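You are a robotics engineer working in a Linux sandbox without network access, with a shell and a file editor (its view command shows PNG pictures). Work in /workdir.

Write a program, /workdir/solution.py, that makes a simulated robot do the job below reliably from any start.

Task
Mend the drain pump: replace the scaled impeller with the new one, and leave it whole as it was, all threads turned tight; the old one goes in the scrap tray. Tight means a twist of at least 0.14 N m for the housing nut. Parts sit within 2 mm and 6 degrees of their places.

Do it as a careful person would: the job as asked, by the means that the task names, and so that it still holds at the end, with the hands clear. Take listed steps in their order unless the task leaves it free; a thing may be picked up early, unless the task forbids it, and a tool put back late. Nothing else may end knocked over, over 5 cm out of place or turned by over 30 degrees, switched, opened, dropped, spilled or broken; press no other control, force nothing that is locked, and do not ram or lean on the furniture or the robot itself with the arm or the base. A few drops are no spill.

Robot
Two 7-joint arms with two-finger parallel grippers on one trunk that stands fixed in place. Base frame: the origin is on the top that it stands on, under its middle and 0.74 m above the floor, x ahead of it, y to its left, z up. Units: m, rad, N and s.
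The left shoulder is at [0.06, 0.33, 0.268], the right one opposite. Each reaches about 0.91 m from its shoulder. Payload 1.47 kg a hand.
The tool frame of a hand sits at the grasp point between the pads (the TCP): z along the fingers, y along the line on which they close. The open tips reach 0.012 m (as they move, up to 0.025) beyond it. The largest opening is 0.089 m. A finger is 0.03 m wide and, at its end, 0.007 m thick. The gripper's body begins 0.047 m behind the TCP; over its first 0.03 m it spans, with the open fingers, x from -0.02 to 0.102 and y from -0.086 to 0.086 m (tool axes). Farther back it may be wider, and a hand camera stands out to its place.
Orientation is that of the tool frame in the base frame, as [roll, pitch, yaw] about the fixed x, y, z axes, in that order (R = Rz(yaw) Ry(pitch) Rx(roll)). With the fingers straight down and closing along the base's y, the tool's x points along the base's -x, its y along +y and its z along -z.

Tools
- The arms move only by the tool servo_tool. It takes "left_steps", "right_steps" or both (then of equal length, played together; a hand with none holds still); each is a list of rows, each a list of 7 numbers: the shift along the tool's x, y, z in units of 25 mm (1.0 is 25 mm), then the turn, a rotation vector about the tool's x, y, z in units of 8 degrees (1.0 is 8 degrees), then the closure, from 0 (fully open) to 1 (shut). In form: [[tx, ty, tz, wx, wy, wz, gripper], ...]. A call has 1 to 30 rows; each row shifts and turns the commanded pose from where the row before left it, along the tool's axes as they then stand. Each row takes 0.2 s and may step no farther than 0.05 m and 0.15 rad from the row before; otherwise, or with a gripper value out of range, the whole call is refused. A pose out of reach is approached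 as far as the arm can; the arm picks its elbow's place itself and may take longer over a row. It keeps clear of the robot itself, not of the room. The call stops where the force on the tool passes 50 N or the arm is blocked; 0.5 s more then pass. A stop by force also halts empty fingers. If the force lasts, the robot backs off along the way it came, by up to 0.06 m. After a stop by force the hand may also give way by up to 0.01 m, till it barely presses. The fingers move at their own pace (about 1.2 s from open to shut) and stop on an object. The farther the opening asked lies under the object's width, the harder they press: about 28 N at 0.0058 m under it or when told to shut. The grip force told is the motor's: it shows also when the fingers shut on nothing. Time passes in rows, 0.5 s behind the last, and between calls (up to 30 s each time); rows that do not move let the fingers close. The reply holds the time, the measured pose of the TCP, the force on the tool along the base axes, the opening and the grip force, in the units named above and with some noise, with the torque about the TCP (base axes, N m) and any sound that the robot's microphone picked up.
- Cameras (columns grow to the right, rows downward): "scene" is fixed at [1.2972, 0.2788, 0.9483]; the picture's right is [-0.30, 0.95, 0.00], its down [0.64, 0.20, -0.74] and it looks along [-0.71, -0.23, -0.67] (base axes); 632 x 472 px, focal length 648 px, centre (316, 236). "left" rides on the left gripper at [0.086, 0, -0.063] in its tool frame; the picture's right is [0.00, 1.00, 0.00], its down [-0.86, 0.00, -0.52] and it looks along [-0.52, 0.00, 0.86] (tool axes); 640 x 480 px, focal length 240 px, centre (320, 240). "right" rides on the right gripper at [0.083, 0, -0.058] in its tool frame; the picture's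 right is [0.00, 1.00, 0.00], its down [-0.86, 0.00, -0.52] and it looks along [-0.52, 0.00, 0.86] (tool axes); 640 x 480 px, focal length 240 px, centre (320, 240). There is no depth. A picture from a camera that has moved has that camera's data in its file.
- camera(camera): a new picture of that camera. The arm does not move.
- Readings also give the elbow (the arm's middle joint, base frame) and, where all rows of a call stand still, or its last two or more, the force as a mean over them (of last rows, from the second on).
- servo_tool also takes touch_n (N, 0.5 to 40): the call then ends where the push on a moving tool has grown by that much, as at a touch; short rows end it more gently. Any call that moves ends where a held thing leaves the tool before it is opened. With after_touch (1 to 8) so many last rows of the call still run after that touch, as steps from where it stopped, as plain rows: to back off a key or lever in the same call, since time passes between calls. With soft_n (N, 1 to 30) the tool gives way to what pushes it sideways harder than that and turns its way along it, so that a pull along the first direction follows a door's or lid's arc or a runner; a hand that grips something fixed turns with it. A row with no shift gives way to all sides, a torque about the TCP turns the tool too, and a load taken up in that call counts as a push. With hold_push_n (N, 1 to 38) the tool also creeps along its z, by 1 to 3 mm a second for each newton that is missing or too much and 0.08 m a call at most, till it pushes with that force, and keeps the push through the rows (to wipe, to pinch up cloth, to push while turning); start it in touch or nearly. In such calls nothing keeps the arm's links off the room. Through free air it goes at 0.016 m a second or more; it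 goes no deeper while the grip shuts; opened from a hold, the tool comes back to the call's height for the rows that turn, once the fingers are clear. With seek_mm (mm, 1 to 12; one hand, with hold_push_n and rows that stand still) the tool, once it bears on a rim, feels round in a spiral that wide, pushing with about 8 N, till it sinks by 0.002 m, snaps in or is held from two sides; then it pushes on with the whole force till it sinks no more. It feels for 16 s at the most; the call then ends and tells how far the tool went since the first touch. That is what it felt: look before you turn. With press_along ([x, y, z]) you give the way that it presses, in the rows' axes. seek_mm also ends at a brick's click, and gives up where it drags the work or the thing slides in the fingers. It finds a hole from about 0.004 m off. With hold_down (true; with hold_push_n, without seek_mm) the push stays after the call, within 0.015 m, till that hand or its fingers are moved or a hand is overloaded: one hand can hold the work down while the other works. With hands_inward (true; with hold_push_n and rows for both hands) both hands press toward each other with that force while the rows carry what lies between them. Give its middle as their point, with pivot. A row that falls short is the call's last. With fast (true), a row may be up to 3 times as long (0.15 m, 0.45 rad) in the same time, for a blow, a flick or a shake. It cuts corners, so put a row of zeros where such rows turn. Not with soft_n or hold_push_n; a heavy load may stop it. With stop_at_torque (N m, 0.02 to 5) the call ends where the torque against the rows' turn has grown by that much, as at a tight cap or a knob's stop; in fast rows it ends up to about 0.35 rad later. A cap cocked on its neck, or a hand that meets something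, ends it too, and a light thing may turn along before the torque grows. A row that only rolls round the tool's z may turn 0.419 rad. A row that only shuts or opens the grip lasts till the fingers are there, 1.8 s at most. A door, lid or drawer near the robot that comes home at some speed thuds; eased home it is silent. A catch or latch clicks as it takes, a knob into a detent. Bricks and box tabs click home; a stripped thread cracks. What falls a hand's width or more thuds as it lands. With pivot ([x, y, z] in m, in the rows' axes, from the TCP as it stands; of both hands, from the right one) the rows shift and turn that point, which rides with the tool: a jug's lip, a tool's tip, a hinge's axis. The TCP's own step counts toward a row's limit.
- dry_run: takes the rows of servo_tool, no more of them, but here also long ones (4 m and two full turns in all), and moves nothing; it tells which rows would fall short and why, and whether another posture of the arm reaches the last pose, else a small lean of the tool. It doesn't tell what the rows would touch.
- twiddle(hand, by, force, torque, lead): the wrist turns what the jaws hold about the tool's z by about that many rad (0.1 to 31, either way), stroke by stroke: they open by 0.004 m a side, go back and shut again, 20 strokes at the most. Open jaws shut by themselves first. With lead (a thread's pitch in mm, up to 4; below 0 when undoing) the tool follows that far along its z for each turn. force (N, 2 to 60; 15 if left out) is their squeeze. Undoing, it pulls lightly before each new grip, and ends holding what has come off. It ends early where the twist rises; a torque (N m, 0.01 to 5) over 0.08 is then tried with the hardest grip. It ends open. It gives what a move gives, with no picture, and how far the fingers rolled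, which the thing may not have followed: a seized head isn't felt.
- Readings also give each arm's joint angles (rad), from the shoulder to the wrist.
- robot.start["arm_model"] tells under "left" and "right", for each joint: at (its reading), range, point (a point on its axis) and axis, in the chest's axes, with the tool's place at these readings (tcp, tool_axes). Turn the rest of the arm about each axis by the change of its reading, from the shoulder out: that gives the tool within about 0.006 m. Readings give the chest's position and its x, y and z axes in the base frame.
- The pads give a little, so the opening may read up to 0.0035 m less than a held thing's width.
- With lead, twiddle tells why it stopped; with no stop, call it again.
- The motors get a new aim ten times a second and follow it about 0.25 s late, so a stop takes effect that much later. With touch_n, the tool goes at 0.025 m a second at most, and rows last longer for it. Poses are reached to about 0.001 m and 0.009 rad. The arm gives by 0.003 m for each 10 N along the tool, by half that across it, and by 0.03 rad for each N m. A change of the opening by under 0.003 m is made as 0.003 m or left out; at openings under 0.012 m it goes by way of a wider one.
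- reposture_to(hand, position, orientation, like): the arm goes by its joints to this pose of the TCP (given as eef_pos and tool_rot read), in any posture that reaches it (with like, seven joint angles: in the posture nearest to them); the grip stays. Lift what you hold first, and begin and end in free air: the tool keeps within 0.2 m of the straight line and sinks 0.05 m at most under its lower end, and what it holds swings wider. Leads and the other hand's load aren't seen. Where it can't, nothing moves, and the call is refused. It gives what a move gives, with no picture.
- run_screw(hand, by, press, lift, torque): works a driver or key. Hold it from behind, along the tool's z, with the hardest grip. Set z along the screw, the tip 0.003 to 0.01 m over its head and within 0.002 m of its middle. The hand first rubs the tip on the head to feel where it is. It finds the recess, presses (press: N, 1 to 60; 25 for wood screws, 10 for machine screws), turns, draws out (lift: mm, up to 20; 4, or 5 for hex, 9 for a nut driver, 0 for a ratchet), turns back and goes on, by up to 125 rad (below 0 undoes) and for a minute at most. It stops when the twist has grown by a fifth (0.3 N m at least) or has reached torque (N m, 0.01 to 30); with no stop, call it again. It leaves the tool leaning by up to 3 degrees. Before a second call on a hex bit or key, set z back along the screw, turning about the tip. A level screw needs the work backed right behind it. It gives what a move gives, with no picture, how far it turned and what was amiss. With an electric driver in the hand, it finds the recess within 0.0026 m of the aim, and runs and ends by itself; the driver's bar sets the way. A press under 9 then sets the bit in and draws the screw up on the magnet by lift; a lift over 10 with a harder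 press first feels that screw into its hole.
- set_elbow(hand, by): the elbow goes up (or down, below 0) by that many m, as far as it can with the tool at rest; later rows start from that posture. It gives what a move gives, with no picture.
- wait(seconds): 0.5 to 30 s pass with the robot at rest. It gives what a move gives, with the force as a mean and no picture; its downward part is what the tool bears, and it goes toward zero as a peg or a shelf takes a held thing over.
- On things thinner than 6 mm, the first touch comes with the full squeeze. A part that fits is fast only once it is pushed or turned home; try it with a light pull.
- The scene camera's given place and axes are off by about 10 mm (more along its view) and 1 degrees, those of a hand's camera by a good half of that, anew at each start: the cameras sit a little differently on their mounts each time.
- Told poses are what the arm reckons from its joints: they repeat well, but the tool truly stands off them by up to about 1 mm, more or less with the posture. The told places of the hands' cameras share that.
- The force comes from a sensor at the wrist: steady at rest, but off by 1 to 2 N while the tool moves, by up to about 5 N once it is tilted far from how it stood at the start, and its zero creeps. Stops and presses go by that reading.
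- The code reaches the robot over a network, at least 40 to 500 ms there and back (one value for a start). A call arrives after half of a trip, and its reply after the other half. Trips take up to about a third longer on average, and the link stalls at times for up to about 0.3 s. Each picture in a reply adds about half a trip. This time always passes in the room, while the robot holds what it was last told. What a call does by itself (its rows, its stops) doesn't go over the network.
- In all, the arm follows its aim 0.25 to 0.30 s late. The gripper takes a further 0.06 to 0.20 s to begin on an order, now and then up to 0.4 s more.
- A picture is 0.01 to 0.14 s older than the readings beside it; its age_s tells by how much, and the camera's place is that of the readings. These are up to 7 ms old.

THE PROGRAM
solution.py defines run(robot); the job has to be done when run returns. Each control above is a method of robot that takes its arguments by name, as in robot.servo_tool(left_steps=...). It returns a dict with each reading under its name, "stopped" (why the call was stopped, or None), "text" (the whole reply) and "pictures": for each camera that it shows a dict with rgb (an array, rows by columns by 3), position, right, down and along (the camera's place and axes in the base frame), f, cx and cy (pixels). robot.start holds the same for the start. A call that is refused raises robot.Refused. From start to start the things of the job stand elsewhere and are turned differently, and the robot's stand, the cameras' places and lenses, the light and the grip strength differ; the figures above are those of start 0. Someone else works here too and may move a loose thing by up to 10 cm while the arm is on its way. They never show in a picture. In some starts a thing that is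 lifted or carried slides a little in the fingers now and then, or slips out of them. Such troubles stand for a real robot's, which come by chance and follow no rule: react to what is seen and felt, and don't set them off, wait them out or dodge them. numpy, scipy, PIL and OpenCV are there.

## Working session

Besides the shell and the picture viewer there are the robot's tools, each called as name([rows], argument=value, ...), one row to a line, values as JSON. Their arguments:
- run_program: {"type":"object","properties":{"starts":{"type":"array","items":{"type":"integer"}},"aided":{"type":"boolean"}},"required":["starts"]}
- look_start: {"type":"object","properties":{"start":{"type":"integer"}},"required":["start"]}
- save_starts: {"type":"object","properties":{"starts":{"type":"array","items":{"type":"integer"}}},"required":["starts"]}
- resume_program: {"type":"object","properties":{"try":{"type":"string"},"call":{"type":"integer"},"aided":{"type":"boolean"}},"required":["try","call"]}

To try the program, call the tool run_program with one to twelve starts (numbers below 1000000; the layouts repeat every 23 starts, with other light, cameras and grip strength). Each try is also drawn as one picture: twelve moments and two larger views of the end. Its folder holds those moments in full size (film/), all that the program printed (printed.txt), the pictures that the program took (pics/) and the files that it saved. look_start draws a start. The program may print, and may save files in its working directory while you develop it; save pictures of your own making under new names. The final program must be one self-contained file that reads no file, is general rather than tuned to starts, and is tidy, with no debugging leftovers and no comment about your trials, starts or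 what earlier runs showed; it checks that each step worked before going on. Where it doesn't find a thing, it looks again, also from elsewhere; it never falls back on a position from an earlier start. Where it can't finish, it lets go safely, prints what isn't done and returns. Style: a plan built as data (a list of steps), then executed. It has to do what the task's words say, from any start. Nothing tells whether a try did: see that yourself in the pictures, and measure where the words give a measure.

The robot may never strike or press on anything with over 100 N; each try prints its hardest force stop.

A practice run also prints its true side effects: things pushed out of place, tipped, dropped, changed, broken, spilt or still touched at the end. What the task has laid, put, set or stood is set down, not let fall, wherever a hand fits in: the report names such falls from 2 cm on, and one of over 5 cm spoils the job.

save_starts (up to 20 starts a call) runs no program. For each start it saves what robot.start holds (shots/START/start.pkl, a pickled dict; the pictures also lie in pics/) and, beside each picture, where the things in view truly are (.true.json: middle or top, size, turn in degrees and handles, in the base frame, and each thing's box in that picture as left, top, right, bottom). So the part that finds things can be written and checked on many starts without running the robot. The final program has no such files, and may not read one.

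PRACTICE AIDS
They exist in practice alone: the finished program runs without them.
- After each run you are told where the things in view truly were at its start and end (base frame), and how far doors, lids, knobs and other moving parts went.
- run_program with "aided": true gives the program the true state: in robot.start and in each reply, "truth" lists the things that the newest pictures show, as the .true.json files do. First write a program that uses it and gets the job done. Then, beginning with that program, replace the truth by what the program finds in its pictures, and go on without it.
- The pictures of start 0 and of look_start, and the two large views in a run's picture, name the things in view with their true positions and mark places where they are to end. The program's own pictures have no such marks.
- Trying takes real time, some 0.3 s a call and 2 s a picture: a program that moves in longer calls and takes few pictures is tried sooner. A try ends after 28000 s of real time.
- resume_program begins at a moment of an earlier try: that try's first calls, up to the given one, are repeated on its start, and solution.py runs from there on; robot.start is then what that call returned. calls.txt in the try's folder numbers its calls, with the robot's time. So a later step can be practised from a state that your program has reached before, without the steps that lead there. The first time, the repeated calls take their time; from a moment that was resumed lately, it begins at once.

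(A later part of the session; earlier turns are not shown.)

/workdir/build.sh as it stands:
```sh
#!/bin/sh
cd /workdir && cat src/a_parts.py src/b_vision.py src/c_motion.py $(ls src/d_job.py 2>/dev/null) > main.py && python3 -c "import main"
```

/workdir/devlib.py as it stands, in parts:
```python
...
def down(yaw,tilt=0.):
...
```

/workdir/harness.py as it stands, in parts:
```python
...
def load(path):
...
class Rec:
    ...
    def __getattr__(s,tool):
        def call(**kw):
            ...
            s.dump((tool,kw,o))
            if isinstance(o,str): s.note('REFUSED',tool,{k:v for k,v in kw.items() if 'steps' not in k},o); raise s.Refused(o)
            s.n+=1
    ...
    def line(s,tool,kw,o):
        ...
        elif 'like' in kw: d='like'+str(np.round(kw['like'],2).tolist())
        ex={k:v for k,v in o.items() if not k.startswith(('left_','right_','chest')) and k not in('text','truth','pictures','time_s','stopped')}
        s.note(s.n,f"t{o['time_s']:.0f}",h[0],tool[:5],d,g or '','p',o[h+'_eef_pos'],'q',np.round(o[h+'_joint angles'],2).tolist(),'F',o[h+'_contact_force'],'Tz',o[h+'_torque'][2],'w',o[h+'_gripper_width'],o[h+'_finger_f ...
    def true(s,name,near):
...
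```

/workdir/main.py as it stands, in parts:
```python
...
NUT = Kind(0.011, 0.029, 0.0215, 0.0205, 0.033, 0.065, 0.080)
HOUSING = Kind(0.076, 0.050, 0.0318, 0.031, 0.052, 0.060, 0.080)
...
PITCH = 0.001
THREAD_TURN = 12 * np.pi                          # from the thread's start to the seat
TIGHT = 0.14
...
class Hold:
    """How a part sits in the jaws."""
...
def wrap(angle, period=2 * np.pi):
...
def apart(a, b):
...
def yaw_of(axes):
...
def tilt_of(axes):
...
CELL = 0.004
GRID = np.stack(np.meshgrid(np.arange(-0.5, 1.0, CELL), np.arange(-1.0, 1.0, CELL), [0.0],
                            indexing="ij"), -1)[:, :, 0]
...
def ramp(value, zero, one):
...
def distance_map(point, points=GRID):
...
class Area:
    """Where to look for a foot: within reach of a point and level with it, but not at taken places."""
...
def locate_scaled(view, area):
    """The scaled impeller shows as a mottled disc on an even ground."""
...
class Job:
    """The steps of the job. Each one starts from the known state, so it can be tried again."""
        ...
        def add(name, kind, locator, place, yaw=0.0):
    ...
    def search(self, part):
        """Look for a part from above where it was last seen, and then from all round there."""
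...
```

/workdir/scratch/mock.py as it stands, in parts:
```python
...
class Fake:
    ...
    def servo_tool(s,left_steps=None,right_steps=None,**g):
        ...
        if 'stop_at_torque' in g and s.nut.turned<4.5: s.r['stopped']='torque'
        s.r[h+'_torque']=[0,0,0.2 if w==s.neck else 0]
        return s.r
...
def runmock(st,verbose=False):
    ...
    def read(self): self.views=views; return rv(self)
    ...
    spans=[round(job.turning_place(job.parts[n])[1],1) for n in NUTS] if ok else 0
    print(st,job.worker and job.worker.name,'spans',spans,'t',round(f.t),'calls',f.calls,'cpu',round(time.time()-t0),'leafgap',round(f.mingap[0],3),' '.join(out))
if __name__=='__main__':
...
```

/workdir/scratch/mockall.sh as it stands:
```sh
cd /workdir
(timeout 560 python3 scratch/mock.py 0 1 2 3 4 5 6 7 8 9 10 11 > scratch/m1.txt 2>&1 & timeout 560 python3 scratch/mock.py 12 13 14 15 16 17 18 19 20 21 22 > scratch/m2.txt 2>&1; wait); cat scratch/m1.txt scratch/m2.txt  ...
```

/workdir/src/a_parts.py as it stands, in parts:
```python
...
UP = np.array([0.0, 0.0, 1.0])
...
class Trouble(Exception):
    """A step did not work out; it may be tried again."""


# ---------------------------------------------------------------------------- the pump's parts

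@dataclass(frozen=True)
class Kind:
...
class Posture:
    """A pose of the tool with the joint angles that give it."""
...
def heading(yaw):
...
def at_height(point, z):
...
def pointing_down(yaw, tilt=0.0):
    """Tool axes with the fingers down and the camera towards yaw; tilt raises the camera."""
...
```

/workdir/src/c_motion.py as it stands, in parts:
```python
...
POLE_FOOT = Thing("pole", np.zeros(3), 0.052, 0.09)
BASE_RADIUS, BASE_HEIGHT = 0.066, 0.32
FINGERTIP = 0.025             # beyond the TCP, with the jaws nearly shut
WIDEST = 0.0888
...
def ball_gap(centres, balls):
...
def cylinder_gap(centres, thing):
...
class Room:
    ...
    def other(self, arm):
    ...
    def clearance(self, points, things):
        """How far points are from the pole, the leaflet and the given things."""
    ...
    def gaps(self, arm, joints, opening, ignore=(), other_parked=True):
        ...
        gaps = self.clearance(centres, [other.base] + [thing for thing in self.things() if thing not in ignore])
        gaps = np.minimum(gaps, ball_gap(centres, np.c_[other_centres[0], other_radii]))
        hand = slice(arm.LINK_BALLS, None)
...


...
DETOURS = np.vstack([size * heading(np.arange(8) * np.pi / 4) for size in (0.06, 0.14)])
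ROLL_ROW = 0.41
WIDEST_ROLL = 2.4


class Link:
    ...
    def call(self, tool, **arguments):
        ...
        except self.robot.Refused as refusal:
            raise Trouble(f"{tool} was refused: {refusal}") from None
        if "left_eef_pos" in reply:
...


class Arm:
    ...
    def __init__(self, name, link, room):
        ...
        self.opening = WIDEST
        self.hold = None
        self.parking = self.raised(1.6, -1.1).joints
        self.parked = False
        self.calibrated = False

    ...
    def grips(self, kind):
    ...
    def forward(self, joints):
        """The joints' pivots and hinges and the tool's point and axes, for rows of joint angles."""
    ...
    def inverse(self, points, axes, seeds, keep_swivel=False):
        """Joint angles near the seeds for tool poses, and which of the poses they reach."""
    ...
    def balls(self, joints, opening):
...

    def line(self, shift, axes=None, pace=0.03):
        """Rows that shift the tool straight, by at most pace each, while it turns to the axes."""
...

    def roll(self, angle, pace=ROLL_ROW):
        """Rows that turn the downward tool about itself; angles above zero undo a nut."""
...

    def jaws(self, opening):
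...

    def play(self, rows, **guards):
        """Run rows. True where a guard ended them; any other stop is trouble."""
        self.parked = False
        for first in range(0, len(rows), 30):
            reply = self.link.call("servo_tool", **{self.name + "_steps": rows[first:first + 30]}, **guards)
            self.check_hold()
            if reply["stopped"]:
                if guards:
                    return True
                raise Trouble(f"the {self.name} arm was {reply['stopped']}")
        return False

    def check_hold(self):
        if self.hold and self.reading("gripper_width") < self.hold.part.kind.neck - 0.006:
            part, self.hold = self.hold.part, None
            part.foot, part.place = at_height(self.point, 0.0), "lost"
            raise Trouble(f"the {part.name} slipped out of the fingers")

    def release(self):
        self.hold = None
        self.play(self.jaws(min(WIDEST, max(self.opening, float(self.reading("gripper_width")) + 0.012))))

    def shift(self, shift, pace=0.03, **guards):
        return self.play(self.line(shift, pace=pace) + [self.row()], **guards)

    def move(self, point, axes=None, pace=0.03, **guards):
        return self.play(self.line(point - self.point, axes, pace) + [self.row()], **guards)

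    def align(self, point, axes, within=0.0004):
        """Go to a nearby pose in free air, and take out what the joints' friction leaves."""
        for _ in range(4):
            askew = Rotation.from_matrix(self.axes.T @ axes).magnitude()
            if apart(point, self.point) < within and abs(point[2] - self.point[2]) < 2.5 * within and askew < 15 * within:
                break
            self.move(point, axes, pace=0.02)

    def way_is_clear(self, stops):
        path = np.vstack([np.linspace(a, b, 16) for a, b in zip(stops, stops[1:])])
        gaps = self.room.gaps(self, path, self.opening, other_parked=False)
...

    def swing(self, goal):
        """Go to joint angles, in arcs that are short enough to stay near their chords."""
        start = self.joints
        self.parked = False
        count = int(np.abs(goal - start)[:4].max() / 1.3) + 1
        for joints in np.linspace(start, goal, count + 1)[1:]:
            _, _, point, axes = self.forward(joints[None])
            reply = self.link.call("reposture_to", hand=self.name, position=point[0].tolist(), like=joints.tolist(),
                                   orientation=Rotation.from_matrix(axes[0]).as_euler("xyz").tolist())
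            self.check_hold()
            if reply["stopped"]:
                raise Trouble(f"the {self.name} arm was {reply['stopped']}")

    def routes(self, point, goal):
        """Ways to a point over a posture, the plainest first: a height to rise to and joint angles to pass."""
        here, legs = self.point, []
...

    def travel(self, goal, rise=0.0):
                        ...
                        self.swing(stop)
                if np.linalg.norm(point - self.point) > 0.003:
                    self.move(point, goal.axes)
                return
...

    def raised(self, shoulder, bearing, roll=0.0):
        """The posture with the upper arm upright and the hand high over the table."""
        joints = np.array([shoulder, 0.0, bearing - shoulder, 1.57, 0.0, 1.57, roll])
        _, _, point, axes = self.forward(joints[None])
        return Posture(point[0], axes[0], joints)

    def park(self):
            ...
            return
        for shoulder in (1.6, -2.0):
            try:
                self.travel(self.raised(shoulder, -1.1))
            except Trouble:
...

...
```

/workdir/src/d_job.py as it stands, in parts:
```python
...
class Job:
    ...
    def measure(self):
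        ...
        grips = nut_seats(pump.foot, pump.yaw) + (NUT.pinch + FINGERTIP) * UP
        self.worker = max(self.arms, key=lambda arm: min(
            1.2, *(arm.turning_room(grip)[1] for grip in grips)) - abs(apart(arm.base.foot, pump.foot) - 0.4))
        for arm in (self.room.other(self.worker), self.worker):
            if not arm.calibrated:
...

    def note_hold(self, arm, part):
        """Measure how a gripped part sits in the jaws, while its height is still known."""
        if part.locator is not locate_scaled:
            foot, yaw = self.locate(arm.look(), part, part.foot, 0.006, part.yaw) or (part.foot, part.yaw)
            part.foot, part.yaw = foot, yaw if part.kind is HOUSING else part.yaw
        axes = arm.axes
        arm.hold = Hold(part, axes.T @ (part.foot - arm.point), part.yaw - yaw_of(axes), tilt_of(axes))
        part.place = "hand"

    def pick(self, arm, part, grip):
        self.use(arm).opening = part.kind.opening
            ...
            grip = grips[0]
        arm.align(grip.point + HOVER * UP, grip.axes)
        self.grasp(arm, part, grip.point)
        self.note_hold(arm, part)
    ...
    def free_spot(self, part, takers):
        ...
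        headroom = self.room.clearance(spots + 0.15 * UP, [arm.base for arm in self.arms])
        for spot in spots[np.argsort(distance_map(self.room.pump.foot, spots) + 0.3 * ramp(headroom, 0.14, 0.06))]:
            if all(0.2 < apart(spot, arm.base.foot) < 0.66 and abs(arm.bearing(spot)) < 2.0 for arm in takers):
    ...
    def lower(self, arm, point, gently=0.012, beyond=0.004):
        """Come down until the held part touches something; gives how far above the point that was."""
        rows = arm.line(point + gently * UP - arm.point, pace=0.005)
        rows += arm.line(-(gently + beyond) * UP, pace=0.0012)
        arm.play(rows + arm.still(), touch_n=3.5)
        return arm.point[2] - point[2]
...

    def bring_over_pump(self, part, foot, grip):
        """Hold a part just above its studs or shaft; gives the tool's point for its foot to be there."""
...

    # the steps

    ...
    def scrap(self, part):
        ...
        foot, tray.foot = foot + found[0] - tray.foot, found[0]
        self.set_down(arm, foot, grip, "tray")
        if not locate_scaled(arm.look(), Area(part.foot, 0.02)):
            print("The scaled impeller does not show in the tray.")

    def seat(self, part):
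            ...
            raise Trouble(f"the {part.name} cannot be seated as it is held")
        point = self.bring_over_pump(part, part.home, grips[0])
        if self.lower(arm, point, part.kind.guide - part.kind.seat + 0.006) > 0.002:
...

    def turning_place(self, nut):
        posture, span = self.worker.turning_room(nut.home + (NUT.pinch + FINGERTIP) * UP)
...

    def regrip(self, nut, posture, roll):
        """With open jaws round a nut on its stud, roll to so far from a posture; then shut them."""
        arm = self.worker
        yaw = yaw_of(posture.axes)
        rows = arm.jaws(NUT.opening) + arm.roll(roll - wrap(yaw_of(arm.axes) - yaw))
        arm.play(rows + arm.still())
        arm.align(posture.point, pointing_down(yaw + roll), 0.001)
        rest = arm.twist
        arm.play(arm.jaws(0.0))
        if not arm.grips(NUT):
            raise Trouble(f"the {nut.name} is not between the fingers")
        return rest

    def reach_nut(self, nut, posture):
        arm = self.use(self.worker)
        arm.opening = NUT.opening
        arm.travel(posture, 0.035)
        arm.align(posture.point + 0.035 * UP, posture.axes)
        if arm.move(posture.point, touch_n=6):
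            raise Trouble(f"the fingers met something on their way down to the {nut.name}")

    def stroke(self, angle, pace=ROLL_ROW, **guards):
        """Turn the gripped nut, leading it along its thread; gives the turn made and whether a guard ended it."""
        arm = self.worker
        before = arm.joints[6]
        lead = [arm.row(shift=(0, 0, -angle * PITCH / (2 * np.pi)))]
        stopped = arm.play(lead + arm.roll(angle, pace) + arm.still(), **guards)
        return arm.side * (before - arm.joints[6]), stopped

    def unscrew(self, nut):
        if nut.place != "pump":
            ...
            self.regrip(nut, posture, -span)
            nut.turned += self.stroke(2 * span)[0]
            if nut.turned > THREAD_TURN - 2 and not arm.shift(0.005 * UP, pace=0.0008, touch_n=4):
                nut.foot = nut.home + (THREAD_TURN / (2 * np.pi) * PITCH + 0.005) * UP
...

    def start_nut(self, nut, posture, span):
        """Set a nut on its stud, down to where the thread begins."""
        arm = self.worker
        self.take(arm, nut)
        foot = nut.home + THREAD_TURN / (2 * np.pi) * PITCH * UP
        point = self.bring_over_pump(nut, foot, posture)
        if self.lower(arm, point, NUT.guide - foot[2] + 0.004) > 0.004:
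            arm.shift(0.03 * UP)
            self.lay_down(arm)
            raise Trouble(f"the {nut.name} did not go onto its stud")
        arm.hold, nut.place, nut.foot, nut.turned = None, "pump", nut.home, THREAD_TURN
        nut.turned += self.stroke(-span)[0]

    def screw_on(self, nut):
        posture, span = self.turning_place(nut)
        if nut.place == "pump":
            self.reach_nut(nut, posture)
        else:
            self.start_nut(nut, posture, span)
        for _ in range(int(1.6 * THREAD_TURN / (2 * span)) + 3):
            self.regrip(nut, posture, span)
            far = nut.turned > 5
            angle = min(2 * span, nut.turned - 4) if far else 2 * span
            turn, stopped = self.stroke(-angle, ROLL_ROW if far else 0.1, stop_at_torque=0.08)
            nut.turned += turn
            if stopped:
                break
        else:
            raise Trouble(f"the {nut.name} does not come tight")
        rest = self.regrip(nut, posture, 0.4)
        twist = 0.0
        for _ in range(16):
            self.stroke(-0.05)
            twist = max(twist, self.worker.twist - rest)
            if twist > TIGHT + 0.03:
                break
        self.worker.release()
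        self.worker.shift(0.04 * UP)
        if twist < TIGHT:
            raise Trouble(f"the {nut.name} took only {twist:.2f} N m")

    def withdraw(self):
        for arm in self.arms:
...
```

```bash
cd /workdir; python3 - <<'EOF'
import re
p='src/c_motion.py'; s=open(p).read()
def rep(a,b):
    global s
    assert s.count(a)==1,(s.count(a),a)
    s=s.replace(a,b)
rep('''WIDEST_ROLL = 2.4
''','''WIDEST_ROLL = 2.4
LEAN = 0.25                           # of the upper arm, outwards, while the hand is raised
''')
rep('''        self.hold = None
        self.parking =''','''        self.hold = None
        self.aim = self.point, self.axes
        self.parking =''')
a=s.index('    def line(self'); b=s.index('    def roll(self')
s=s[:a]+'''    def rows_through(self, points, axes):
        """Rows that take the aim through a series of tool poses."""
        froms = np.vstack([[self.aim[0]], points[:-1]]), np.vstack([[self.aim[1]], axes[:-1]])
        return [self.row((point - last) @ stand, Rotation.from_matrix(stand.T @ pose).as_rotvec())
                for point, pose, last, stand in zip(points, axes, *froms)]

    def line(self, point, axes=None, pace=0.03):
        """Rows that take the tool straight to a point, by at most pace each, while it turns to the axes."""
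        here, now = self.aim
        turn = np.zeros(3) if axes is None else Rotation.from_matrix(now.T @ axes).as_rotvec()
        count = int(max(np.linalg.norm(point - here) / pace, np.linalg.norm(turn) / 0.14)) + 1
        shares = np.arange(1, count + 1)[:, None] / count
        return self.rows_through(here + shares * (point - here), now @ Rotation.from_rotvec(shares * turn).as_matrix())

'''+s[b:]
a=s.index('    def play(self'); b=s.index('    def check_hold(self')
s=s[:a]+'''    def play(self, rows, **guards):
        """Run rows. True where a guard ended them; any other stop is trouble."""
        for first in range(0, len(rows), 30):
            point, axes = self.aim
            for row in np.array(rows[first:first + 30]):
                point = point + axes @ row[:3] * 0.025
                axes = axes @ Rotation.from_rotvec(np.radians(row[3:6]) * 8).as_matrix()
            stop = self.send("servo_tool", (point, axes), **{self.name + "_steps": rows[first:first + 30]}, **guards)
            if stop and (not guards or "blocked" in stop):
                raise Trouble(f"the {self.name} arm was {stop}")
            if stop:
                return True
        return False

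    def send(self, tool, aim, **arguments):
        """Call a tool that moves the arm to a new aim; gives why it was stopped, if it was."""
        stop = self.link.call(tool, **arguments)["stopped"]
        lost = stop or "hold_push_n" in arguments or np.linalg.norm(aim[0] - self.point) > 0.004
        self.aim, self.parked = (self.point, self.axes) if lost else aim, False
        self.check_hold()
        return stop

'''+s[b:]
a=s.index('    def shift(self'); b=s.index('    def way_is_clear(self')
s=s[:a]+'''    def move(self, point, axes=None, pace=0.03, **guards):
        """Go straight to a pose. True where a guard ended the move."""
        for _ in range(2):
            if self.play(self.line(point, axes, pace) + [self.row()], **guards):
                return True
            if np.linalg.norm(point - self.point) < 0.003:
                return False
        raise Trouble(f"the {self.name} arm falls short")

    def shift(self, shift, pace=0.03, **guards):
        return self.move(self.aim[0] + shift, pace=pace, **guards)

'''+s[b:]
a=s.index('    def swing(self'); b=s.index('    def routes(self')
s=s[:a]+'''    def swing(self, goal):
        """Go to joint angles, in arcs that are short enough to stay near their chords."""
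        count = int(np.abs(goal - self.joints)[:4].max() / 1.3) + 1
        for joints in np.linspace(self.joints, goal, count + 1)[1:]:
            steps = int(np.abs(joints - self.joints).sum() / 0.07) + 1
            _, _, points, axes = self.forward(np.linspace(self.joints, joints, steps + 1)[1:])
            try:
                stop = self.send("reposture_to", (points[-1], axes[-1]), hand=self.name, position=points[-1].tolist(),
                                 orientation=Rotation.from_matrix(axes[-1]).as_euler("xyz").tolist(), like=joints.tolist())
            except Refusal:
                stop = self.play(self.rows_through(points, axes) + [self.row()])
            if stop:
                raise Trouble(f"the {self.name} arm was {stop}")

'''+s[b:]
rep('''            raise Trouble(f"{tool} was refused''','''            raise Refusal(f"{tool} was refused''')
rep('''                if np.linalg.norm(point - self.point) > 0.003:
                    self.move(point, goal.axes)''','''                if np.linalg.norm(point - self.aim[0]) + np.abs(goal.axes - self.aim[1]).max() > 0.001:
                    self.move(point, goal.axes)''')
rep('''        """The posture with the upper arm upright and the hand high over the table."""
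        joints = np.array([shoulder, 0.0, bearing - shoulder, 1.57, 0.0, 1.57, roll])
        _, _, point, axes = self.forward(joints[None])
        return Posture(point[0], axes[0], joints)''','''        """The posture with the forearm level and the hand high over the table, pointing down."""
        lean, swivel = -np.copysign(LEAN, shoulder), bearing - shoulder
        joints = np.array([[shoulder, lean, swivel, 1.57 - lean * np.cos(swivel), 0.0, 1.57, roll]])
        for _ in range(5):
            _, hinges, point, axes = self.forward(joints)
            fingers = axes[0, :, 2]
            joints[0, 4:6] += np.linalg.lstsq(np.cross(hinges[0, 4:6], fingers).T, -UP - fingers, rcond=None)[0]
        return Posture(point[0], axes[0], joints[0])''')
open(p,'w').write(s)
p='src/a_parts.py'; s=open(p).read()
rep('''    """A step did not work out; it may be tried again."""
''','''    """A step did not work out; it may be tried again."""


class Refusal(Trouble):
    """The robot would not take a call."""
''')
open(p,'w').write(s)
p='harness.py'; s=open(p).read()
rep('''if not k.startswith(('left_','right_','chest'))''','''if not k.startswith(('left','right','chest','stop'))''')
rep('''(o['stopped'] or '')[:90]''','''(o['stopped'] or '').split('; the comm')[0].replace('stopped in ','!').replace(f' ({h} hand)','')[:70]''')
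rep('''{k:v for k,v in kw.items() if 'steps' not in k},o)''','''{k:np.round(v,3).tolist() for k,v in kw.items() if k in('position','like')},o)''')
open(p,'w').write(s)
EOF
./build.sh; cat > solution.py <<'EOF'
import sys; sys.path.insert(0,'/workdir')
import numpy as np, main as M, re
from scipy.spatial.transform import Rotation
np.set_printoptions(precision=3,suppress=True,linewidth=200)
def run(robot):
    job=M.Job(robot); L,R=job.arms
    w,o=(L,R) if abs(hash(round(robot.start['left_joint angles'][0],2)))%1==0 else (R,L)
    for a in (o,w):
        a.travel(a.raised(np.clip(a.joints[0],-1.6,1.4),-0.7)); print(a.name,a.joints,a.point)
    job.room.table=np.ones(M.GRID.shape[:2])*2
    o.park(); print('parked',o.joints,o.point)
    w.opening=0.033
    first=True
    def gap(p,ax,q):
        q,ok=w.inverse(p[None],ax[None],q[None]); c,r=w.balls(q,w.opening); oc,orr=o.balls(o.joints[None],M.WIDEST)
        g1=np.linalg.norm(c[0][:,None]-oc[0][None],axis=-1)-r[:,None]-orr[None]; i,j=np.unravel_index(g1.argmin(),g1.shape)
        return f"links {g1.min():.3f} ({i},{j}) base {(M.cylinder_gap(c,o.base)-r).min():.3f} pole {(M.ball_gap(c,M.POLE)-r).min():.3f}"
    for side in (0.9,1.5):
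      d=M.heading(np.array(side*-o.side*1.0 if False else side*np.sign(w.base.foot[1])))
      for z in (0.17,0.24,0.32,0.40):
        for rel in (0,np.pi/2,np.pi):
            start=M.at_height(o.base.foot+0.26*d,z); yaw=np.arctan2(-d[1],-d[0])+rel
            ps=w.postures([(start,M.pointing_down(yaw))],0.033,rises=(),least=-1) 
            ps=[p for p in ps if abs(p.joints[2])<0.01] 
            if not ps: print('no posture',side,z,rel); continue
            try: w.travel(ps[0])
            except M.Trouble as t: print(side,z,rel,t); continue
            rows=w.line(start-0.2*d,pace=0.00999)[:20]
            t=robot.dry_run(**{w.name+'_steps':rows})['text']
            if first: print(t[:600]); first=False
            m=re.search(r'rows? (\d+)',t); k=int(m[1]) if m else 21
            step=0.2/21; p=start-(k-1)*step*d
            out=f"side {side} z {z} rel {rel:.1f} servo ok to {0.26-(k-1)*step:.3f} {gap(p,ps[0].axes,w.joints)}"
            last=0.26
            for dist in np.arange(0.245,0.1,-0.015):
                p=M.at_height(o.base.foot+dist*d,z); q,_=w.inverse(p[None],ps[0].axes[None],w.joints[None])
                try: stop=w.send('reposture_to',(p,ps[0].axes),hand=w.name,position=p.tolist(),orientation=Rotation.from_matrix(ps[0].axes).as_euler('xyz').tolist(),like=q[0].tolist())
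                except M.Refusal: stop='refused'
                if stop: break
                last=dist
            print(out,f"| repos ok to {last:.3f} {gap(M.at_height(o.base.foot+last*d,z),ps[0].axes,w.joints)} {stop and stop[:50]}")
            try: w.move(start)
            except M.Trouble as t: print(t)
EOF
```

```text
(no output)
```

run_program(starts=[16])

```text
start 16: the program ran to its end; ended at 366 s after 256 calls; force stops 0; side effects: none; picture: runs/021_start16/film.png
truly, at the start (base frame, m): new impeller middle [0.276, -0.368, 0.013], turned -143.0 degrees; pump housing middle [0.176, -0.145, 0.085], turned 90.0 degrees; housing nut middle [0.119, -0.145, 0.08], turned 90.0 degrees; housing nut middle [0.194, -0.19, 0.08], turned 90.0 degrees; housing nut middle [0.194, -0.1, 0.08], turned 90.0 degrees; scaled impeller middle [0.17, -0.145, 0.073], turned 90.0 degrees; scrap tray top [0.054, 0.143, 0.004], turned 101.0 degrees
truly, at the end (base frame, m): new impeller middle [0.276, -0.368, 0.013], turned -143.0 degrees; pump housing middle [0.176, -0.145, 0.085], turned 90.0 degrees; housing nut middle [0.119, -0.145, 0.08], turned 90.0 degrees; housing nut middle [0.194, -0.19, 0.08], turned 90.0 degrees; housing nut middle [0.194, -0.1, 0.08], turned 90.0 degrees; scaled impeller middle [0.17, -0.145, 0.073], turned 90.0 degrees; scrap tray top [0.054, 0.143, 0.004], turned 101.0 degrees; leaflet middle [-0.2, -0.04, 0.133], turned 94.0 degrees; scrap tray middle [0.054, 0.143, 0.013], turned 101.0 degrees
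base 0.006 pole 0.164 | repos ok to 0.155 links 0.067 (20,2) base 0.016 pole 0.166 refused
side 0.9 z 0.24 rel 3.1 servo ok to 0.098 links 0.031 (13,2) base -0.012 pole 0.154 | repos ok to 0.110 links 0.042 (13,2) base -0.002 pole 0.156 None
side 0.9 z 0.32 rel 0.0 servo ok to 0.136 links 0.016 (14,2) base 0.042 pole 0.178 | repos ok to 0.140 links 0.020 (14,2) base 0.042 pole 0.178 refused
side 0.9 z 0.32 rel 1.6 servo ok to 0.108 links 0.024 (20,2) base 0.003 pole 0.174 | repos ok to 0.110 links 0.026 (20,2) base 0.005 pole 0.172 None
side 0.9 z 0.32 rel 3.1 servo ok to 0.089 links 0.033 (13,2) base 0.009 pole 0.171 | repos ok to 0.110 links 0.052 (13,2) base 0.030 pole 0.174 None
side 0.9 z 0.4 rel 0.0 servo ok to 0.117 links 0.035 (14,3) base 0.069 pole 0.172 | repos ok to 0.125 links 0.041 (14,3) base 0.074 pole 0.174 refused
side 0.9 z 0.4 rel 1.6 servo ok to 0.079 links 0.032 (22,2) base 0.055 pole 0.135 | repos ok to 0.110 links 0.058 (21,2) base 0.060 pole 0.170 None
side 0.9 z 0.4 rel 3.1 servo ok to 0.070 links 0.035 (24,2) base 0.054 pole 0.118 | repos ok to 0.110 links 0.073 (24,2) base 0.065 pole 0.171 None
side 1.5 z 0.17 rel 0.0 servo ok to 0.184 links 0.052 (14,0) base 0.010 pole 0.091 | repos ok to 0.185 links 0.053 (14,0) base 0.011 pole 0.091 refused
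side 1.5 z 0.17 rel 1.6 servo ok to 0.136 links 0.041 (20,0) base -0.003 pole 0.097 | repos ok to 0.140 links 0.044 (20,0) base 0.000 pole 0.097 refused
no posture 1.5 0.17 3.141592653589793
side 1.5 z 0.24 rel 0.0 servo ok to 0.155 links 0.040 (14,0) base -0.019 pole 0.106 | repos ok to 0.155 links 0.040 (14,0) base -0.019 pole 0.106 refused
side 1.5 z 0.24 rel 1.6 servo ok to 0.136 links 0.053 (20,0) base -0.003 pole 0.108 | repos ok to 0.140 links 0.055 (20,0) base 0.001 pole 0.108 refused
no posture 1.5 0.24 3.141592653589793
side 1.5 z 0.32 rel 0.0 servo ok to 0.127 links 0.015 (14,2) base 0.042 pole 0.119 | repos ok to 0.140 links 0.028 (14,2) base 0.042 pole 0.120 refused
side 1.5 z 0.32 rel 1.6 servo ok to 0.098 links 0.023 (20,2) base -0.006 pole 0.118 | repos ok to 0.110 links 0.034 (20,2) base 0.005 pole 0.118 None
no posture 1.5 0.32 3.141592653589793
side 1.5 z 0.4 rel 0.0 servo ok to 0.108 links 0.035 (14,3) base 0.064 pole 0.132 | repos ok to 0.110 links 0.037 (14,3) base 0.065 pole 0.132 None
side 1.5 z 0.4 rel 1.6 servo ok to 0.079 links 0.039 (22,2) base 0.055 pole 0.129 | repos ok to 0.110 links 0.066 (21,2) base 0.060 pole 0.134 None
no posture 1.5 0.4 3.141592653589793
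```

```bash
cd /workdir; head -c 1700 runs/021_start16/printed.txt; cat > scratch/ref.py <<'EOF'
import sys; sys.path.insert(0,'/workdir')
import harness, numpy as np, main as M
class F: pass
for run in sys.argv[1:]:
    L=harness.load(f'runs/{run}/log.pkl'); f=F(); f.start=L[0]; job=M.Job(f); last=L[0]; seen=set()
    for t,kw,o in L[1:]:
        bad=isinstance(o,str) or (o.get('stopped') and 'blocked' in o['stopped'])
        if not isinstance(o,str) and 'left_eef_pos' in o: last=o
        if not bad or t!='reposture_to': continue
        w=job.arms[kw['hand']=='right']; ot=job.room.other(w)
        q=np.array(kw['like'] if isinstance(o,str) else last[w.name+'_joint angles']); key=tuple(q.round(1))
        if key in seen: continue
        seen.add(key)
        for tag,qq in(('end',q[None]),('path',np.linspace(last[w.name+'_joint angles'],q,20))):
            c,r=w.balls(qq,0.033); oc,orr=ot.balls(np.array([last[ot.name+'_joint angles']]),M.WIDEST)
            g=np.linalg.norm(c[:,:,None]-oc[0][None,None],axis=-1)-r[:,None]-orr[None]; k,i,j=np.unravel_index(g.argmin(),g.shape)
            gp=M.ball_gap(c,M.POLE)-r
            print(run,tag,'refused' if isinstance(o,str) else 'blocked',q.round(2),f"links {g.min():.3f} ({i},{j}) base {(M.cylinder_gap(c,ot.base)-r).min():.3f} pole {gp.min():.3f} ball {np.unravel_index(gp.argmin(),gp.shape)[1]}")
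EOF
python3 scratch/ref.py 020_start3 020_start16
```

```text
right [-0.974  0.255  0.279  1.321 -0.07   1.576  0.009] [ 0.456 -0.698  0.37 ]
left [ 0.742 -0.251 -1.443  1.602 -0.246  1.571  0.   ] [0.355 0.697 0.382]
parked [ 1.489 -0.264 -2.559  1.346 -0.147  1.571  0.024] [ 0.264 -0.827  0.37 ]
left hand would fall short: row 9, 10, 11, 12, 13, 14, 15, 16, 17, 18, 19, 20 (row 9: the arm would meet the other arm; short by 0.01 m and 0.0 rad; no clear posture reaches the last pose from here)
side 0.9 z 0.17 rel 0.0 servo ok to 0.184 links 0.087 (14,0) base 0.010 pole 0.159 | repos ok to 0.185 links 0.088 (14,0) base 0.011 pole 0.160 refused
side 0.9 z 0.17 rel 1.6 servo ok to 0.136 links 0.062 (11,2) base -0.003 pole 0.143 | repos ok to 0.140 links 0.066 (11,2) base 0.000 pole 0.145 refused
side 0.9 z 0.17 rel 3.1 servo ok to 0.136 links 0.062 (11,2) base 0.019 pole 0.143 | repos ok to 0.140 links 0.066 (11,2) base 0.023 pole 0.145 refused
side 0.9 z 0.24 rel 0.0 servo ok to 0.165 links 0.046 (14,2) base -0.009 pole 0.168 | repos ok to 0.170 links 0.050 (14,2) base -0.004 pole 0.170 refused
side 0.9 z 0.24 rel 1.6 servo ok to 0.146 links 0.058 (20,2) base 0.006 pole 0.164 | repos ok to 0.155 links 0.067 (20,2) base 0.016 pole 0.166 refused
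side 0.9 z 0.24 rel 3.1 servo ok to 0.098 links 0.031 (13,2) base -0.012 pole 0.154 | repos ok to 0.110 links 0.042 (13,2) base -0.002 pole 0.156 None
side 0.9 z 0.32 rel 0.0 servo ok to 0.136 links 0.016 (14,2) base 0.042 pole 0.178 | repos ok to 0.140 links 0.020 (14,2) base 0.042 pole 0.178 refused
side 0.9 z 0.32 rel 1.6 servo ok to 0.108 links 0.024 (20,2) base 0.003 pole 0.174 | repos ok to 0.110 links 0.026 (20,2) base 0.005 pole 0.172 None
side 0.9 z 0.32 rel 3.1 servo ok to 0.089 links 0020_start3 end refused [ 1.66  0.05  0.    1.95 -0.    1.14 -0.  ] links 0.016 (14,0) base 0.013 pole 0.066 ball 9
020_start3 path refused [ 1.66  0.05  0.    1.95 -0.    1.14 -0.  ] links 0.014 (14,0) base 0.013 pole 0.066 ball 9
020_start16 end refused [ 0.98  0.03  0.7   1.81 -0.02  1.31 -0.93] links 0.078 (15,2) base 0.066 pole 0.075 ball 9
020_start16 path refused [ 0.98  0.03  0.7   1.81 -0.02  1.31 -0.93] links 0.016 (14,2) base 0.027 pole 0.075 ball 9
020_start16 end blocked [ 1.16 -0.03  0.27  1.81  0.    1.36 -0.2 ] links 0.063 (14,2) base 0.070 pole 0.155 ball 9
020_start16 path blocked [ 1.16 -0.03  0.27  1.81  0.    1.36 -0.2 ] links 0.063 (14,2) base 0.070 pole 0.155 ball 9
020_start16 end refused [ 1.14  0.22  0.7   1.56 -0.14  1.41 -0.5 ] links 0.047 (18,0) base 0.058 pole 0.066 ball 9
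020_start16 path refused [ 1.14  0.22  0.7   1.56 -0.14  1.41 -0.5 ] links 0.031 (14,2) base 0.045 pole 0.066 ball 9
```

```bash
cd /workdir; python3 - <<'EOF'
p='src/c_motion.py'; s=open(p).read()
def rep(a,b):
    global s
    assert s.count(a)==1,(s.count(a),a)
    s=s.replace(a,b)
rep('''np.c_[other_centres[0], other_radii]))''','''np.c_[other_centres[0], other_radii + ARM_MARGIN]))''')
rep('''BASE_RADIUS, BASE_HEIGHT = 0.066, 0.32
''','''BASE_RADIUS, BASE_HEIGHT = 0.068, 0.3
ARM_MARGIN = 0.035            # the robot keeps its arms this far apart
''')
rep('''        self.parking = self.raised(1.6, -1.1).joints''','''        self.parking = self.raised(*PARKINGS[0]).joints''')
rep('''        for shoulder in (1.6, -2.0):
            try:
                self.travel(self.raised(shoulder, -1.1))''','''        for shoulder, bearing in PARKINGS:
            try:
                self.travel(self.raised(shoulder, bearing))''')
rep('''ROLL_ROW = 0.41''','''PARKINGS = ((1.95, -0.95), (-2.2, -0.95))    # first joint and bearing of the hand
ROLL_ROW = 0.41''')
open(p,'w').write(s)

p='src/d_job.py'; s=open(p).read()
a=s.index('    def note_hold(self'); b=s.index('    def pick(self')
s=s[:a]+'''    def note_hold(self, arm, part):
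        """Note how a gripped part sits in the jaws, which centre it between them."""
        offset = arm.axes.T @ (part.foot - arm.point) * (1, 0, 1)
        arm.hold = Hold(part, offset, part.yaw - yaw_of(arm.axes), tilt_of(arm.axes))
        part.place = "hand"

'''+s[b:]
rep('''        arm.align(grip.point + HOVER * UP, grip.axes)
''','''            arm.move(grip.point + HOVER * UP, grip.axes)
''')
rep('''        for spot in spots[np.argsort(distance_map(self.room.pump.foot, spots) + 0.3 * ramp(headroom, 0.14, 0.06))]:''',
'''        inland = ndimage.distance_transform_edt(outline)[::4, ::4][free[::4, ::4]] * CELL
        cost = distance_map(self.room.pump.foot, spots) + 0.3 * ramp(headroom, 0.2, 0.06)
        cost += 0.08 * ramp(inland, 0.12, 0.05) + 0.3 * ramp(spots[:, 0], 0.1, -0.05)
        for spot in spots[np.argsort(cost)]:''')
rep('''        rows = arm.line(point + gently * UP - arm.point, pace=0.005)
        rows += arm.line(-(gently + beyond) * UP, pace=0.0012)
        arm.play(rows + arm.still(), touch_n=3.5)''','''        rows = arm.line(point + gently * UP, pace=0.005)
        rows += [arm.row(shift=-0.0012 * UP @ arm.aim[1])] * round((gently + beyond) / 0.0012)
        arm.play(rows + arm.still(), touch_n=3.5)''')
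a=s.index('    def bring_over_pump(self'); b=s.index('    # the steps')
s=s[:a]+'''    def insert(self, part, foot, grip, slack):
        """Lower the held part onto its stud, studs or shaft, feeling round for them if it bears on a tip."""
        arm, depth = self.worker, part.kind.guide - foot[2]
        point = self.carry(arm, foot, grip, depth + 0.035)
        self.lower(arm, point, depth + 0.005)
        for turn in (0.0, 0.03, -0.06) if part.kind is HOUSING else (0.0,):
            if arm.point[2] > point[2] + slack:
                if turn:
                    arm.play(arm.roll(turn) + arm.still())
                arm.play(arm.still(), hold_push_n=8, seek_mm=4)
        if arm.point[2] > point[2] + slack:
            arm.shift((depth + 0.02) * UP)
            self.lay_down(arm)
            raise Trouble(f"the {part.name} did not go all the way down")

'''+s[b:]
rep('''        self.set_down(arm, foot, grip, "tray")
        if not locate_scaled(arm.look(), Area(part.foot, 0.02)):
            print("The scaled impeller does not show in the tray.")
''','''        self.set_down(arm, foot, grip, "tray")
''')
a=s.index('        point = self.bring_over_pump(part, part.home'); b=s.index('    def turning_place')
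s=s[:a]+'''        self.insert(part, part.home, grips[0], 0.002)
        self.let_go(arm, "pump")
        self.room.pump.height = 0.112 if part.kind is HOUSING else 0.088

'''+s[b:]
a=s.index('    def regrip(self'); b=s.index('    def unscrew(self')
s=s[:a]+'''    def regrip(self, nut, posture, roll):
        """With open jaws round a nut on its stud, roll to so far from a posture; then shut them."""
        arm = self.worker
        yaw = yaw_of(posture.axes)
        rows = arm.jaws(NUT.opening) + arm.line(posture.point, pointing_down(yaw_of(arm.aim[1])))
        arm.play(rows + arm.roll(roll - wrap(yaw_of(arm.aim[1]) - yaw)) + [arm.row()])
        rest = arm.twist
        arm.play(arm.jaws(0.0))
        if not arm.grips(NUT):
            raise Trouble(f"the {nut.name} is not between the fingers")
        return rest

    def reach_nut(self, nut, posture):
        arm = self.use(self.worker)
        arm.opening = NUT.opening
        arm.travel(posture, 0.035)
        if arm.move(posture.point, touch_n=6):
            raise Trouble(f"the fingers met something on their way down to the {nut.name}")

    def stroke(self, nut, angle, pace=ROLL_ROW, **guards):
        """Turn the gripped nut, leading it along its thread. True where a guard ended the turn."""
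        arm = self.worker
        wrist, yaw = arm.joints[6], yaw_of(arm.axes)
        lead = [arm.row(shift=(0, 0, -angle * PITCH / (2 * np.pi)))]
        stopped = arm.play(lead + arm.roll(angle, pace) + arm.still(), **guards)
        roughly = arm.side * (wrist - arm.joints[6])
        nut.turned += roughly + wrap(yaw_of(arm.axes) - yaw - roughly)
        return stopped

'''+s[b:]
rep('''            nut.turned += self.stroke(2 * span)[0]
''','''            self.stroke(nut, 2 * span)
''')
a=s.index('    def start_nut(self'); b=s.index('    def withdraw(self')
s=s[:a]+'''    def start_nut(self, nut, posture, span):
        """Set a nut on its stud, down to where the thread begins, and turn it in."""
        arm = self.worker
        self.take(arm, nut)
        self.insert(nut, nut.home + THREAD_TURN / (2 * np.pi) * PITCH * UP, posture, 0.003)
        arm.hold, nut.place, nut.foot, nut.turned = None, "pump", nut.home, THREAD_TURN
        self.stroke(nut, -span)

    def tighten(self, nut, posture):
        """Turn a nut on in small steps until it is tight; gives the greatest twist that it took."""
        rest, twist = self.regrip(nut, posture, 0.4), 0.0
        for step in range(16):
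            self.stroke(nut, -0.05)
            twist = max(twist, self.worker.twist - rest)
            if twist > TIGHT + 0.03 or (step > 5 and twist < 0.04):
                break
        return twist

    def screw_on(self, nut):
        posture, span = self.turning_place(nut)
        if nut.place == "pump":
            self.reach_nut(nut, posture)
        else:
            self.start_nut(nut, posture, span)
        wanted = TIGHT + 0.03
        for _ in range(int(1.6 * THREAD_TURN / (2 * span)) + 5):
            self.regrip(nut, posture, span)
            if nut.turned > 5:
                stopped = self.stroke(nut, -min(2 * span, nut.turned - 3), stop_at_torque=0.12)
            else:
                stopped = self.stroke(nut, -2 * span, 0.1, stop_at_torque=0.08)
            if stopped:
                twist = self.tighten(nut, posture)
                if twist > wanted:
                    self.worker.release()
                    self.worker.shift(0.04 * UP)
                    return
                if twist > TIGHT:
                    wanted = max(wanted - 0.01, TIGHT + 0.01)
        raise Trouble(f"the {nut.name} does not come tight")

'''+s[b:]
rep('''        self.worker = max(self.arms, key=lambda arm: min(
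            1.2, *(arm.turning_room(grip)[1] for grip in grips)) - abs(apart(arm.base.foot, pump.foot) - 0.4))
''','''
        def fitness(arm):
            turning_room = min(arm.turning_room(grip)[1] for grip in grips)
            shoulder_room = float(self.room.clearance(arm.pivots[1], []))
            return min(turning_room, 1.2) + 4 * min(shoulder_room, 0.16) - abs(apart(arm.base.foot, pump.foot) - 0.4)

        self.worker = max(self.arms, key=fitness)
''')
open(p,'w').write(s)

p='scratch/mock.py'; s=open(p).read()
rep("s.r[h+'_torque']=[0,0,0.2 if w==s.neck else 0]","s.r[h+'_torque']=[0,0,0.2 if w==s.neck else 0]")
rep("print(st,job.worker and job.worker.name,","print(st,job.worker and job.worker.name,[round(float(job.room.clearance(a.pivots[1],[])),2) for a in job.arms],")
open(p,'w').write(s)
EOF
./build.sh; cat scratch/mockall.sh; python3 -c "
import pickle;s=pickle.load(open('shots/23/start.pkl','rb'));print(s['arm_model']['left']['range'])"; time sh scratch/mockall.sh
```

```text
cd /workdir
(timeout 560 python3 scratch/mock.py 0 1 2 3 4 5 6 7 8 9 10 11 > scratch/m1.txt 2>&1 & timeout 560 python3 scratch/mock.py 12 13 14 15 16 17 18 19 20 21 22 > scratch/m2.txt 2>&1; wait); cat scratch/m1.txt scratch/m2.txt | grep -v '^    \|\^^' | uniq -c | cut -c6-330
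[[-3.05433, 3.05433], [-2.02458, 2.05949], [-3.05433, 3.05433], [-0.05236, 3.15905], [-3.05433, 3.05433], [-1.65806, 3.10669], [-3.05433, 3.05433]]
 1 0 right [0.11, 0.32] spans [2.4, 2.4, 2.4] t 830 calls 329 cpu 8 leafgap 0.044 rvta[ 0.4  -0.09] rvta[ 0.46 -0.06] rvta[ 0.22 -0.1 ] r^hou rvta[0.54 0.07] r^sca rvtr[0.5  0.24]t10 r^new r^hou r^fir r^sec r^thi
 1 1 right [0.2, 0.32] spans [0.6, 1.8, 2.4] t 1087 calls 494 cpu 8 leafgap 0.03 rvta[ 0.25 -0.07] rvta[ 0.25 -0.14] rvta[ 0.32 -0.06] r^hou rvta[0.25 0.06] r^sca rvta[0.32 0.2 ] l^sca lvtr[0.14 0.55] r^new r^hou r^fir r^sec r^thi
 1 2 right [0.11, 0.32] spans [2.4, 2.4, 2.4] t 827 calls 327 cpu 8 leafgap 0.045 rvta[ 0.22 -0.12] rvta[ 0.25 -0.17] rvta[ 0.19 -0.07] r^hou rvta[ 0.36 -0.1 ] r^sca rvtr[0.51 0.17] r^new r^hou r^fir r^sec r^thi
 1 3 right [0.27, 0.28] spans [2.4, 0.4, 2.4] t 1242 calls 587 cpu 11 leafgap 0.03 rvta[0.2  0.22] rvta[0.2  0.28] rvta[-0.02 -0.12] r^hou rvta[0.17 0.02] r^sca rvta[ 0.2  -0.12] l^sca lvtr[0.05 0.52]t-10 l^new lvta[0.2  0.15] r^new r^hou r^fir r^sec r^this-1.0
 1 4 left [0.29, 0.26] spans [2.4, 2.4, 1.1] t 1001 calls 414 cpu 10 leafgap 0.03 lvta[0.2  0.02] lvta[ 0.14 -0.01] lvta[-0.02  0.12] l^hou lvta[ 0.2  -0.26] l^sca lvtr[0.13 0.11] r^new rvta[ 0.2  -0.12] l^new l^hou l^fir l^sec l^this-1.0
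 1 5 right [0.21, 0.32] spans [2.4, 0.4, 2.4] t 1225 calls 581 cpu 10 leafgap 0.024 rvta[0.2  0.22] rvta[ 0.12 -0.09] rvta[0.2  0.28] r^hou rvta[0.17 0.02] r^sca rvta[ 0.2  -0.12] l^sca lvtr[0.15 0.49]t-10 l^newt-10 lvta[0.2  0.15]t-10 r^new r^hou r^fir r^sec r^thi
 1 6 right [0.22, 0.32] spans [2.4, 2.4, 2.4] t 892 calls 349 cpu 8 leafgap 0.051 rvta[0.3  0.25] rvta[ 0.24 -0.1 ] rvta[0.25 0.28] r^hou rvta[0.27 0.02] r^sca rvtr[0.04 0.17] l^new lvta[0.3  0.15] r^new r^hou r^fir r^sec r^thi
 1 7 right [0.12, 0.32] spans [2.4, 2.4, 2.4] t 831 calls 330 cpu 9 leafgap 0.027 rvta[0.52 0.02] rvta[ 0.46 -0.06] rvta[0.57 0.06] r^hou rvta[ 0.33 -0.1 ] r^sca rvtr[0.61 0.23]t20 r^new r^hou r^fir r^sec r^thi
 1 8 right [0.32, 0.32] spans [2.4, 2.4, 1.3] t 951 calls 388 cpu 8 leafgap 0.029 rvta[0.27 0.3 ] rvta[ 0.32 -0.06] rvta[ 0.3 -0.2] r^hou rvta[0.28 0.07] r^sca rvtr[ 0.2  -0.11] l^newt-10s-1.0 lvta[0.25 0.2 ]t-10 r^new r^hou r^fir r^sec r^thi
 1 9 right [0.25, 0.32] spans [2.4, 2.4, 2.4] t 898 calls 350 cpu 8 leafgap 0.123 rvta[ 0.2  -0.14] rvta[ 0.16 -0.1 ] rvta[0.22 0.25] r^hou rvta[ 0.25 -0.02] l^sca lvtr[0.18 0.46]t-20 l^newt-10 lvta[0.25 0.1 ]t-10 r^new r^hou r^fir r^sec r^thi
 6   the right arm has no clear way
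 1 FAILED set the new impeller on the shaft
 1 10 right [0.1, 0.32] spans 0 t 515 calls 205 cpu 7 leafgap 0.018 rvta[ 0.43 -0.07] rvta[0.52 0.02] rvta[ 0.49 -0.02] r^hou rvta[ 0.3  -0.09] l^sca lvtr[0.53 0.38] l^new lvta[0.48 0.14] r^new r^new r^new r^new r^new r^new
 1 11 right [0.22, 0.32] spans [2.4, 2.4, 2.4] t 893 calls 352 cpu 8 leafgap 0.095 rvta[0.3  0.25] rvta[ 0.24 -0.1 ] rvta[0.25 0.28] r^hou rvta[0.27 0.02] l^scas-1.0 lvtr[0.26 0.46] l^new lvta[0.3  0.15] r^new r^hou r^fir r^sec r^thi
 1 12 left [0.31, 0.25] spans [2.4, 2.4, 2.4] t 835 calls 329 cpu 8 leafgap 0.101 lvta[ 0.32 -0.04] lvta[0.12 0.1 ] lvta[ 0.09 -0.17] l^hou lvta[ 0.28 -0.17] l^sca lvtr[0.21 0.19]t-10 l^new l^hou l^fir l^secs-1.0 l^thi
 1 13 left [0.32, 0.32] spans [2.4, 0.5, 2.4] t 1067 calls 493 cpu 8 leafgap 0.027 lvta[ 0.27 -0.22] lvta[0.33 0.09] lvta[ 0.24 -0.26] l^hou lvta[ 0.28 -0.07] l^sca lvtr[ 0.2  -0.42]t20 l^new l^hou l^fir l^sec l^thi
 1 14 left [0.31, 0.26] spans [2.4, 2.4, 2.4] t 830 calls 326 cpu 8 leafgap 0.033 lvta[ 0.24 -0.01] lvta[ 0.27 -0.28] lvta[-0.02 -0.15] l^hou lvta[0.27 0.41] l^sca lvtr[0.23 0.15] l^new l^hous-1.0 l^fir l^sec l^this0.5
 1 15 left [0.32, 0.32] spans [2.4, 0.5, 2.4] t 1166 calls 532 cpu 9 leafgap 0.02 lvta[0.25 0.09] lvta[0.27 0.15] lvta[ 0.24 -0.3 ] l^hou lvta[ 0.25 -0.04] l^sca lvta[ 0.27 -0.22] r^scas0.5 rvtr[ 0.19 -0.49]t-10 r^new rvta[ 0.25 -0.22] l^new l^hou l^fir l^sec l^thi
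 1 16 left [0.31, 0.26] spans [2.4, 2.4, 2.4] t 888 calls 348 cpu 8 leafgap 0.121 lvta[ 0.32 -0.12] lvta[0.24 0.12] lvta[ 0.27 -0.3 ] l^hou lvta[ 0.27 -0.01] l^sca lvtr[0.05 0.14]t-20 r^newt-10 rvta[ 0.3  -0.18]t-10 l^new l^hou l^fir l^sec l^thi
 1 17 left [0.32, 0.24] spans [2.4, 2.4, 2.4] t 827 calls 326 cpu 8 leafgap 0.107 lvta[0.24 0.15] lvta[ 0.25 -0.26] lvta[0.25 0.22] l^hou lvta[0.24 0.02] l^sca lvtr[0.11 0.16]t-10 l^new l^hou l^fir l^sec l^this-1.0
 1 18 left [0.32, 0.28] spans [2.4, 2.4, 2.4] t 885 calls 347 cpu 8 leafgap 0.107 lvta[ 0.32 -0.12] lvta[0.24 0.12] lvta[ 0.27 -0.3 ] l^hou lvta[ 0.27 -0.01] l^sca lvtr[0.06 0.14]t-10 r^newt-10s-1.0 rvta[ 0.3  -0.18]t-10 l^new l^hou l^fir l^sec l^thi
 1 19 left [0.32, 0.3] spans [2.4, 2.4, 2.4] t 829 calls 326 cpu 7 leafgap 0.13 lvta[0.24 0.12] lvta[0.19 0.09] lvta[0.3  0.12] l^hou lvta[ 0.27 -0.01] l^sca lvtr[0.05 0.18]t-20 l^new l^hou l^fir l^sec l^thi
 1 20 right [0.25, 0.28] spans [2.4, 2.4, 2.4] t 833 calls 329 cpu 8 leafgap 0.125 rvta[0.32 0.06] rvta[0.32 0.25] rvta[0.17 0.2 ] r^hou rvta[ 0.25 -0.09] r^sca rvtr[0.21 0.31]t-10 r^news-1.0 r^hou r^fir r^sec r^thi
 1 21 left [0.32, 0.32] spans [2.4, 0.5, 2.4] t 1069 calls 492 cpu 8 leafgap 0.032 lvta[0.28 0.09] lvta[ 0.3  -0.14] lvta[0.33 0.12] l^hou lvta[ 0.24 -0.02] l^sca lvtr[ 0.2  -0.36]t-20 l^news-0.5 l^hou l^fir l^sec l^thi
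 1 22 right [0.11, 0.32] spans [2.4, 2.4, 2.4] t 860 calls 337 cpu 8 leafgap 0.008 rvta[ 0.43 -0.07] rvta[0.52 0.02] rvta[0.44 0.2 ] r^hou rvta[ 0.3  -0.09] l^sca lvtr[0.63 0.3 ] r^new r^hou r^fir r^sec r^thi
real	1m45.551s
user	3m8.258s
sys	0m5.778s
```

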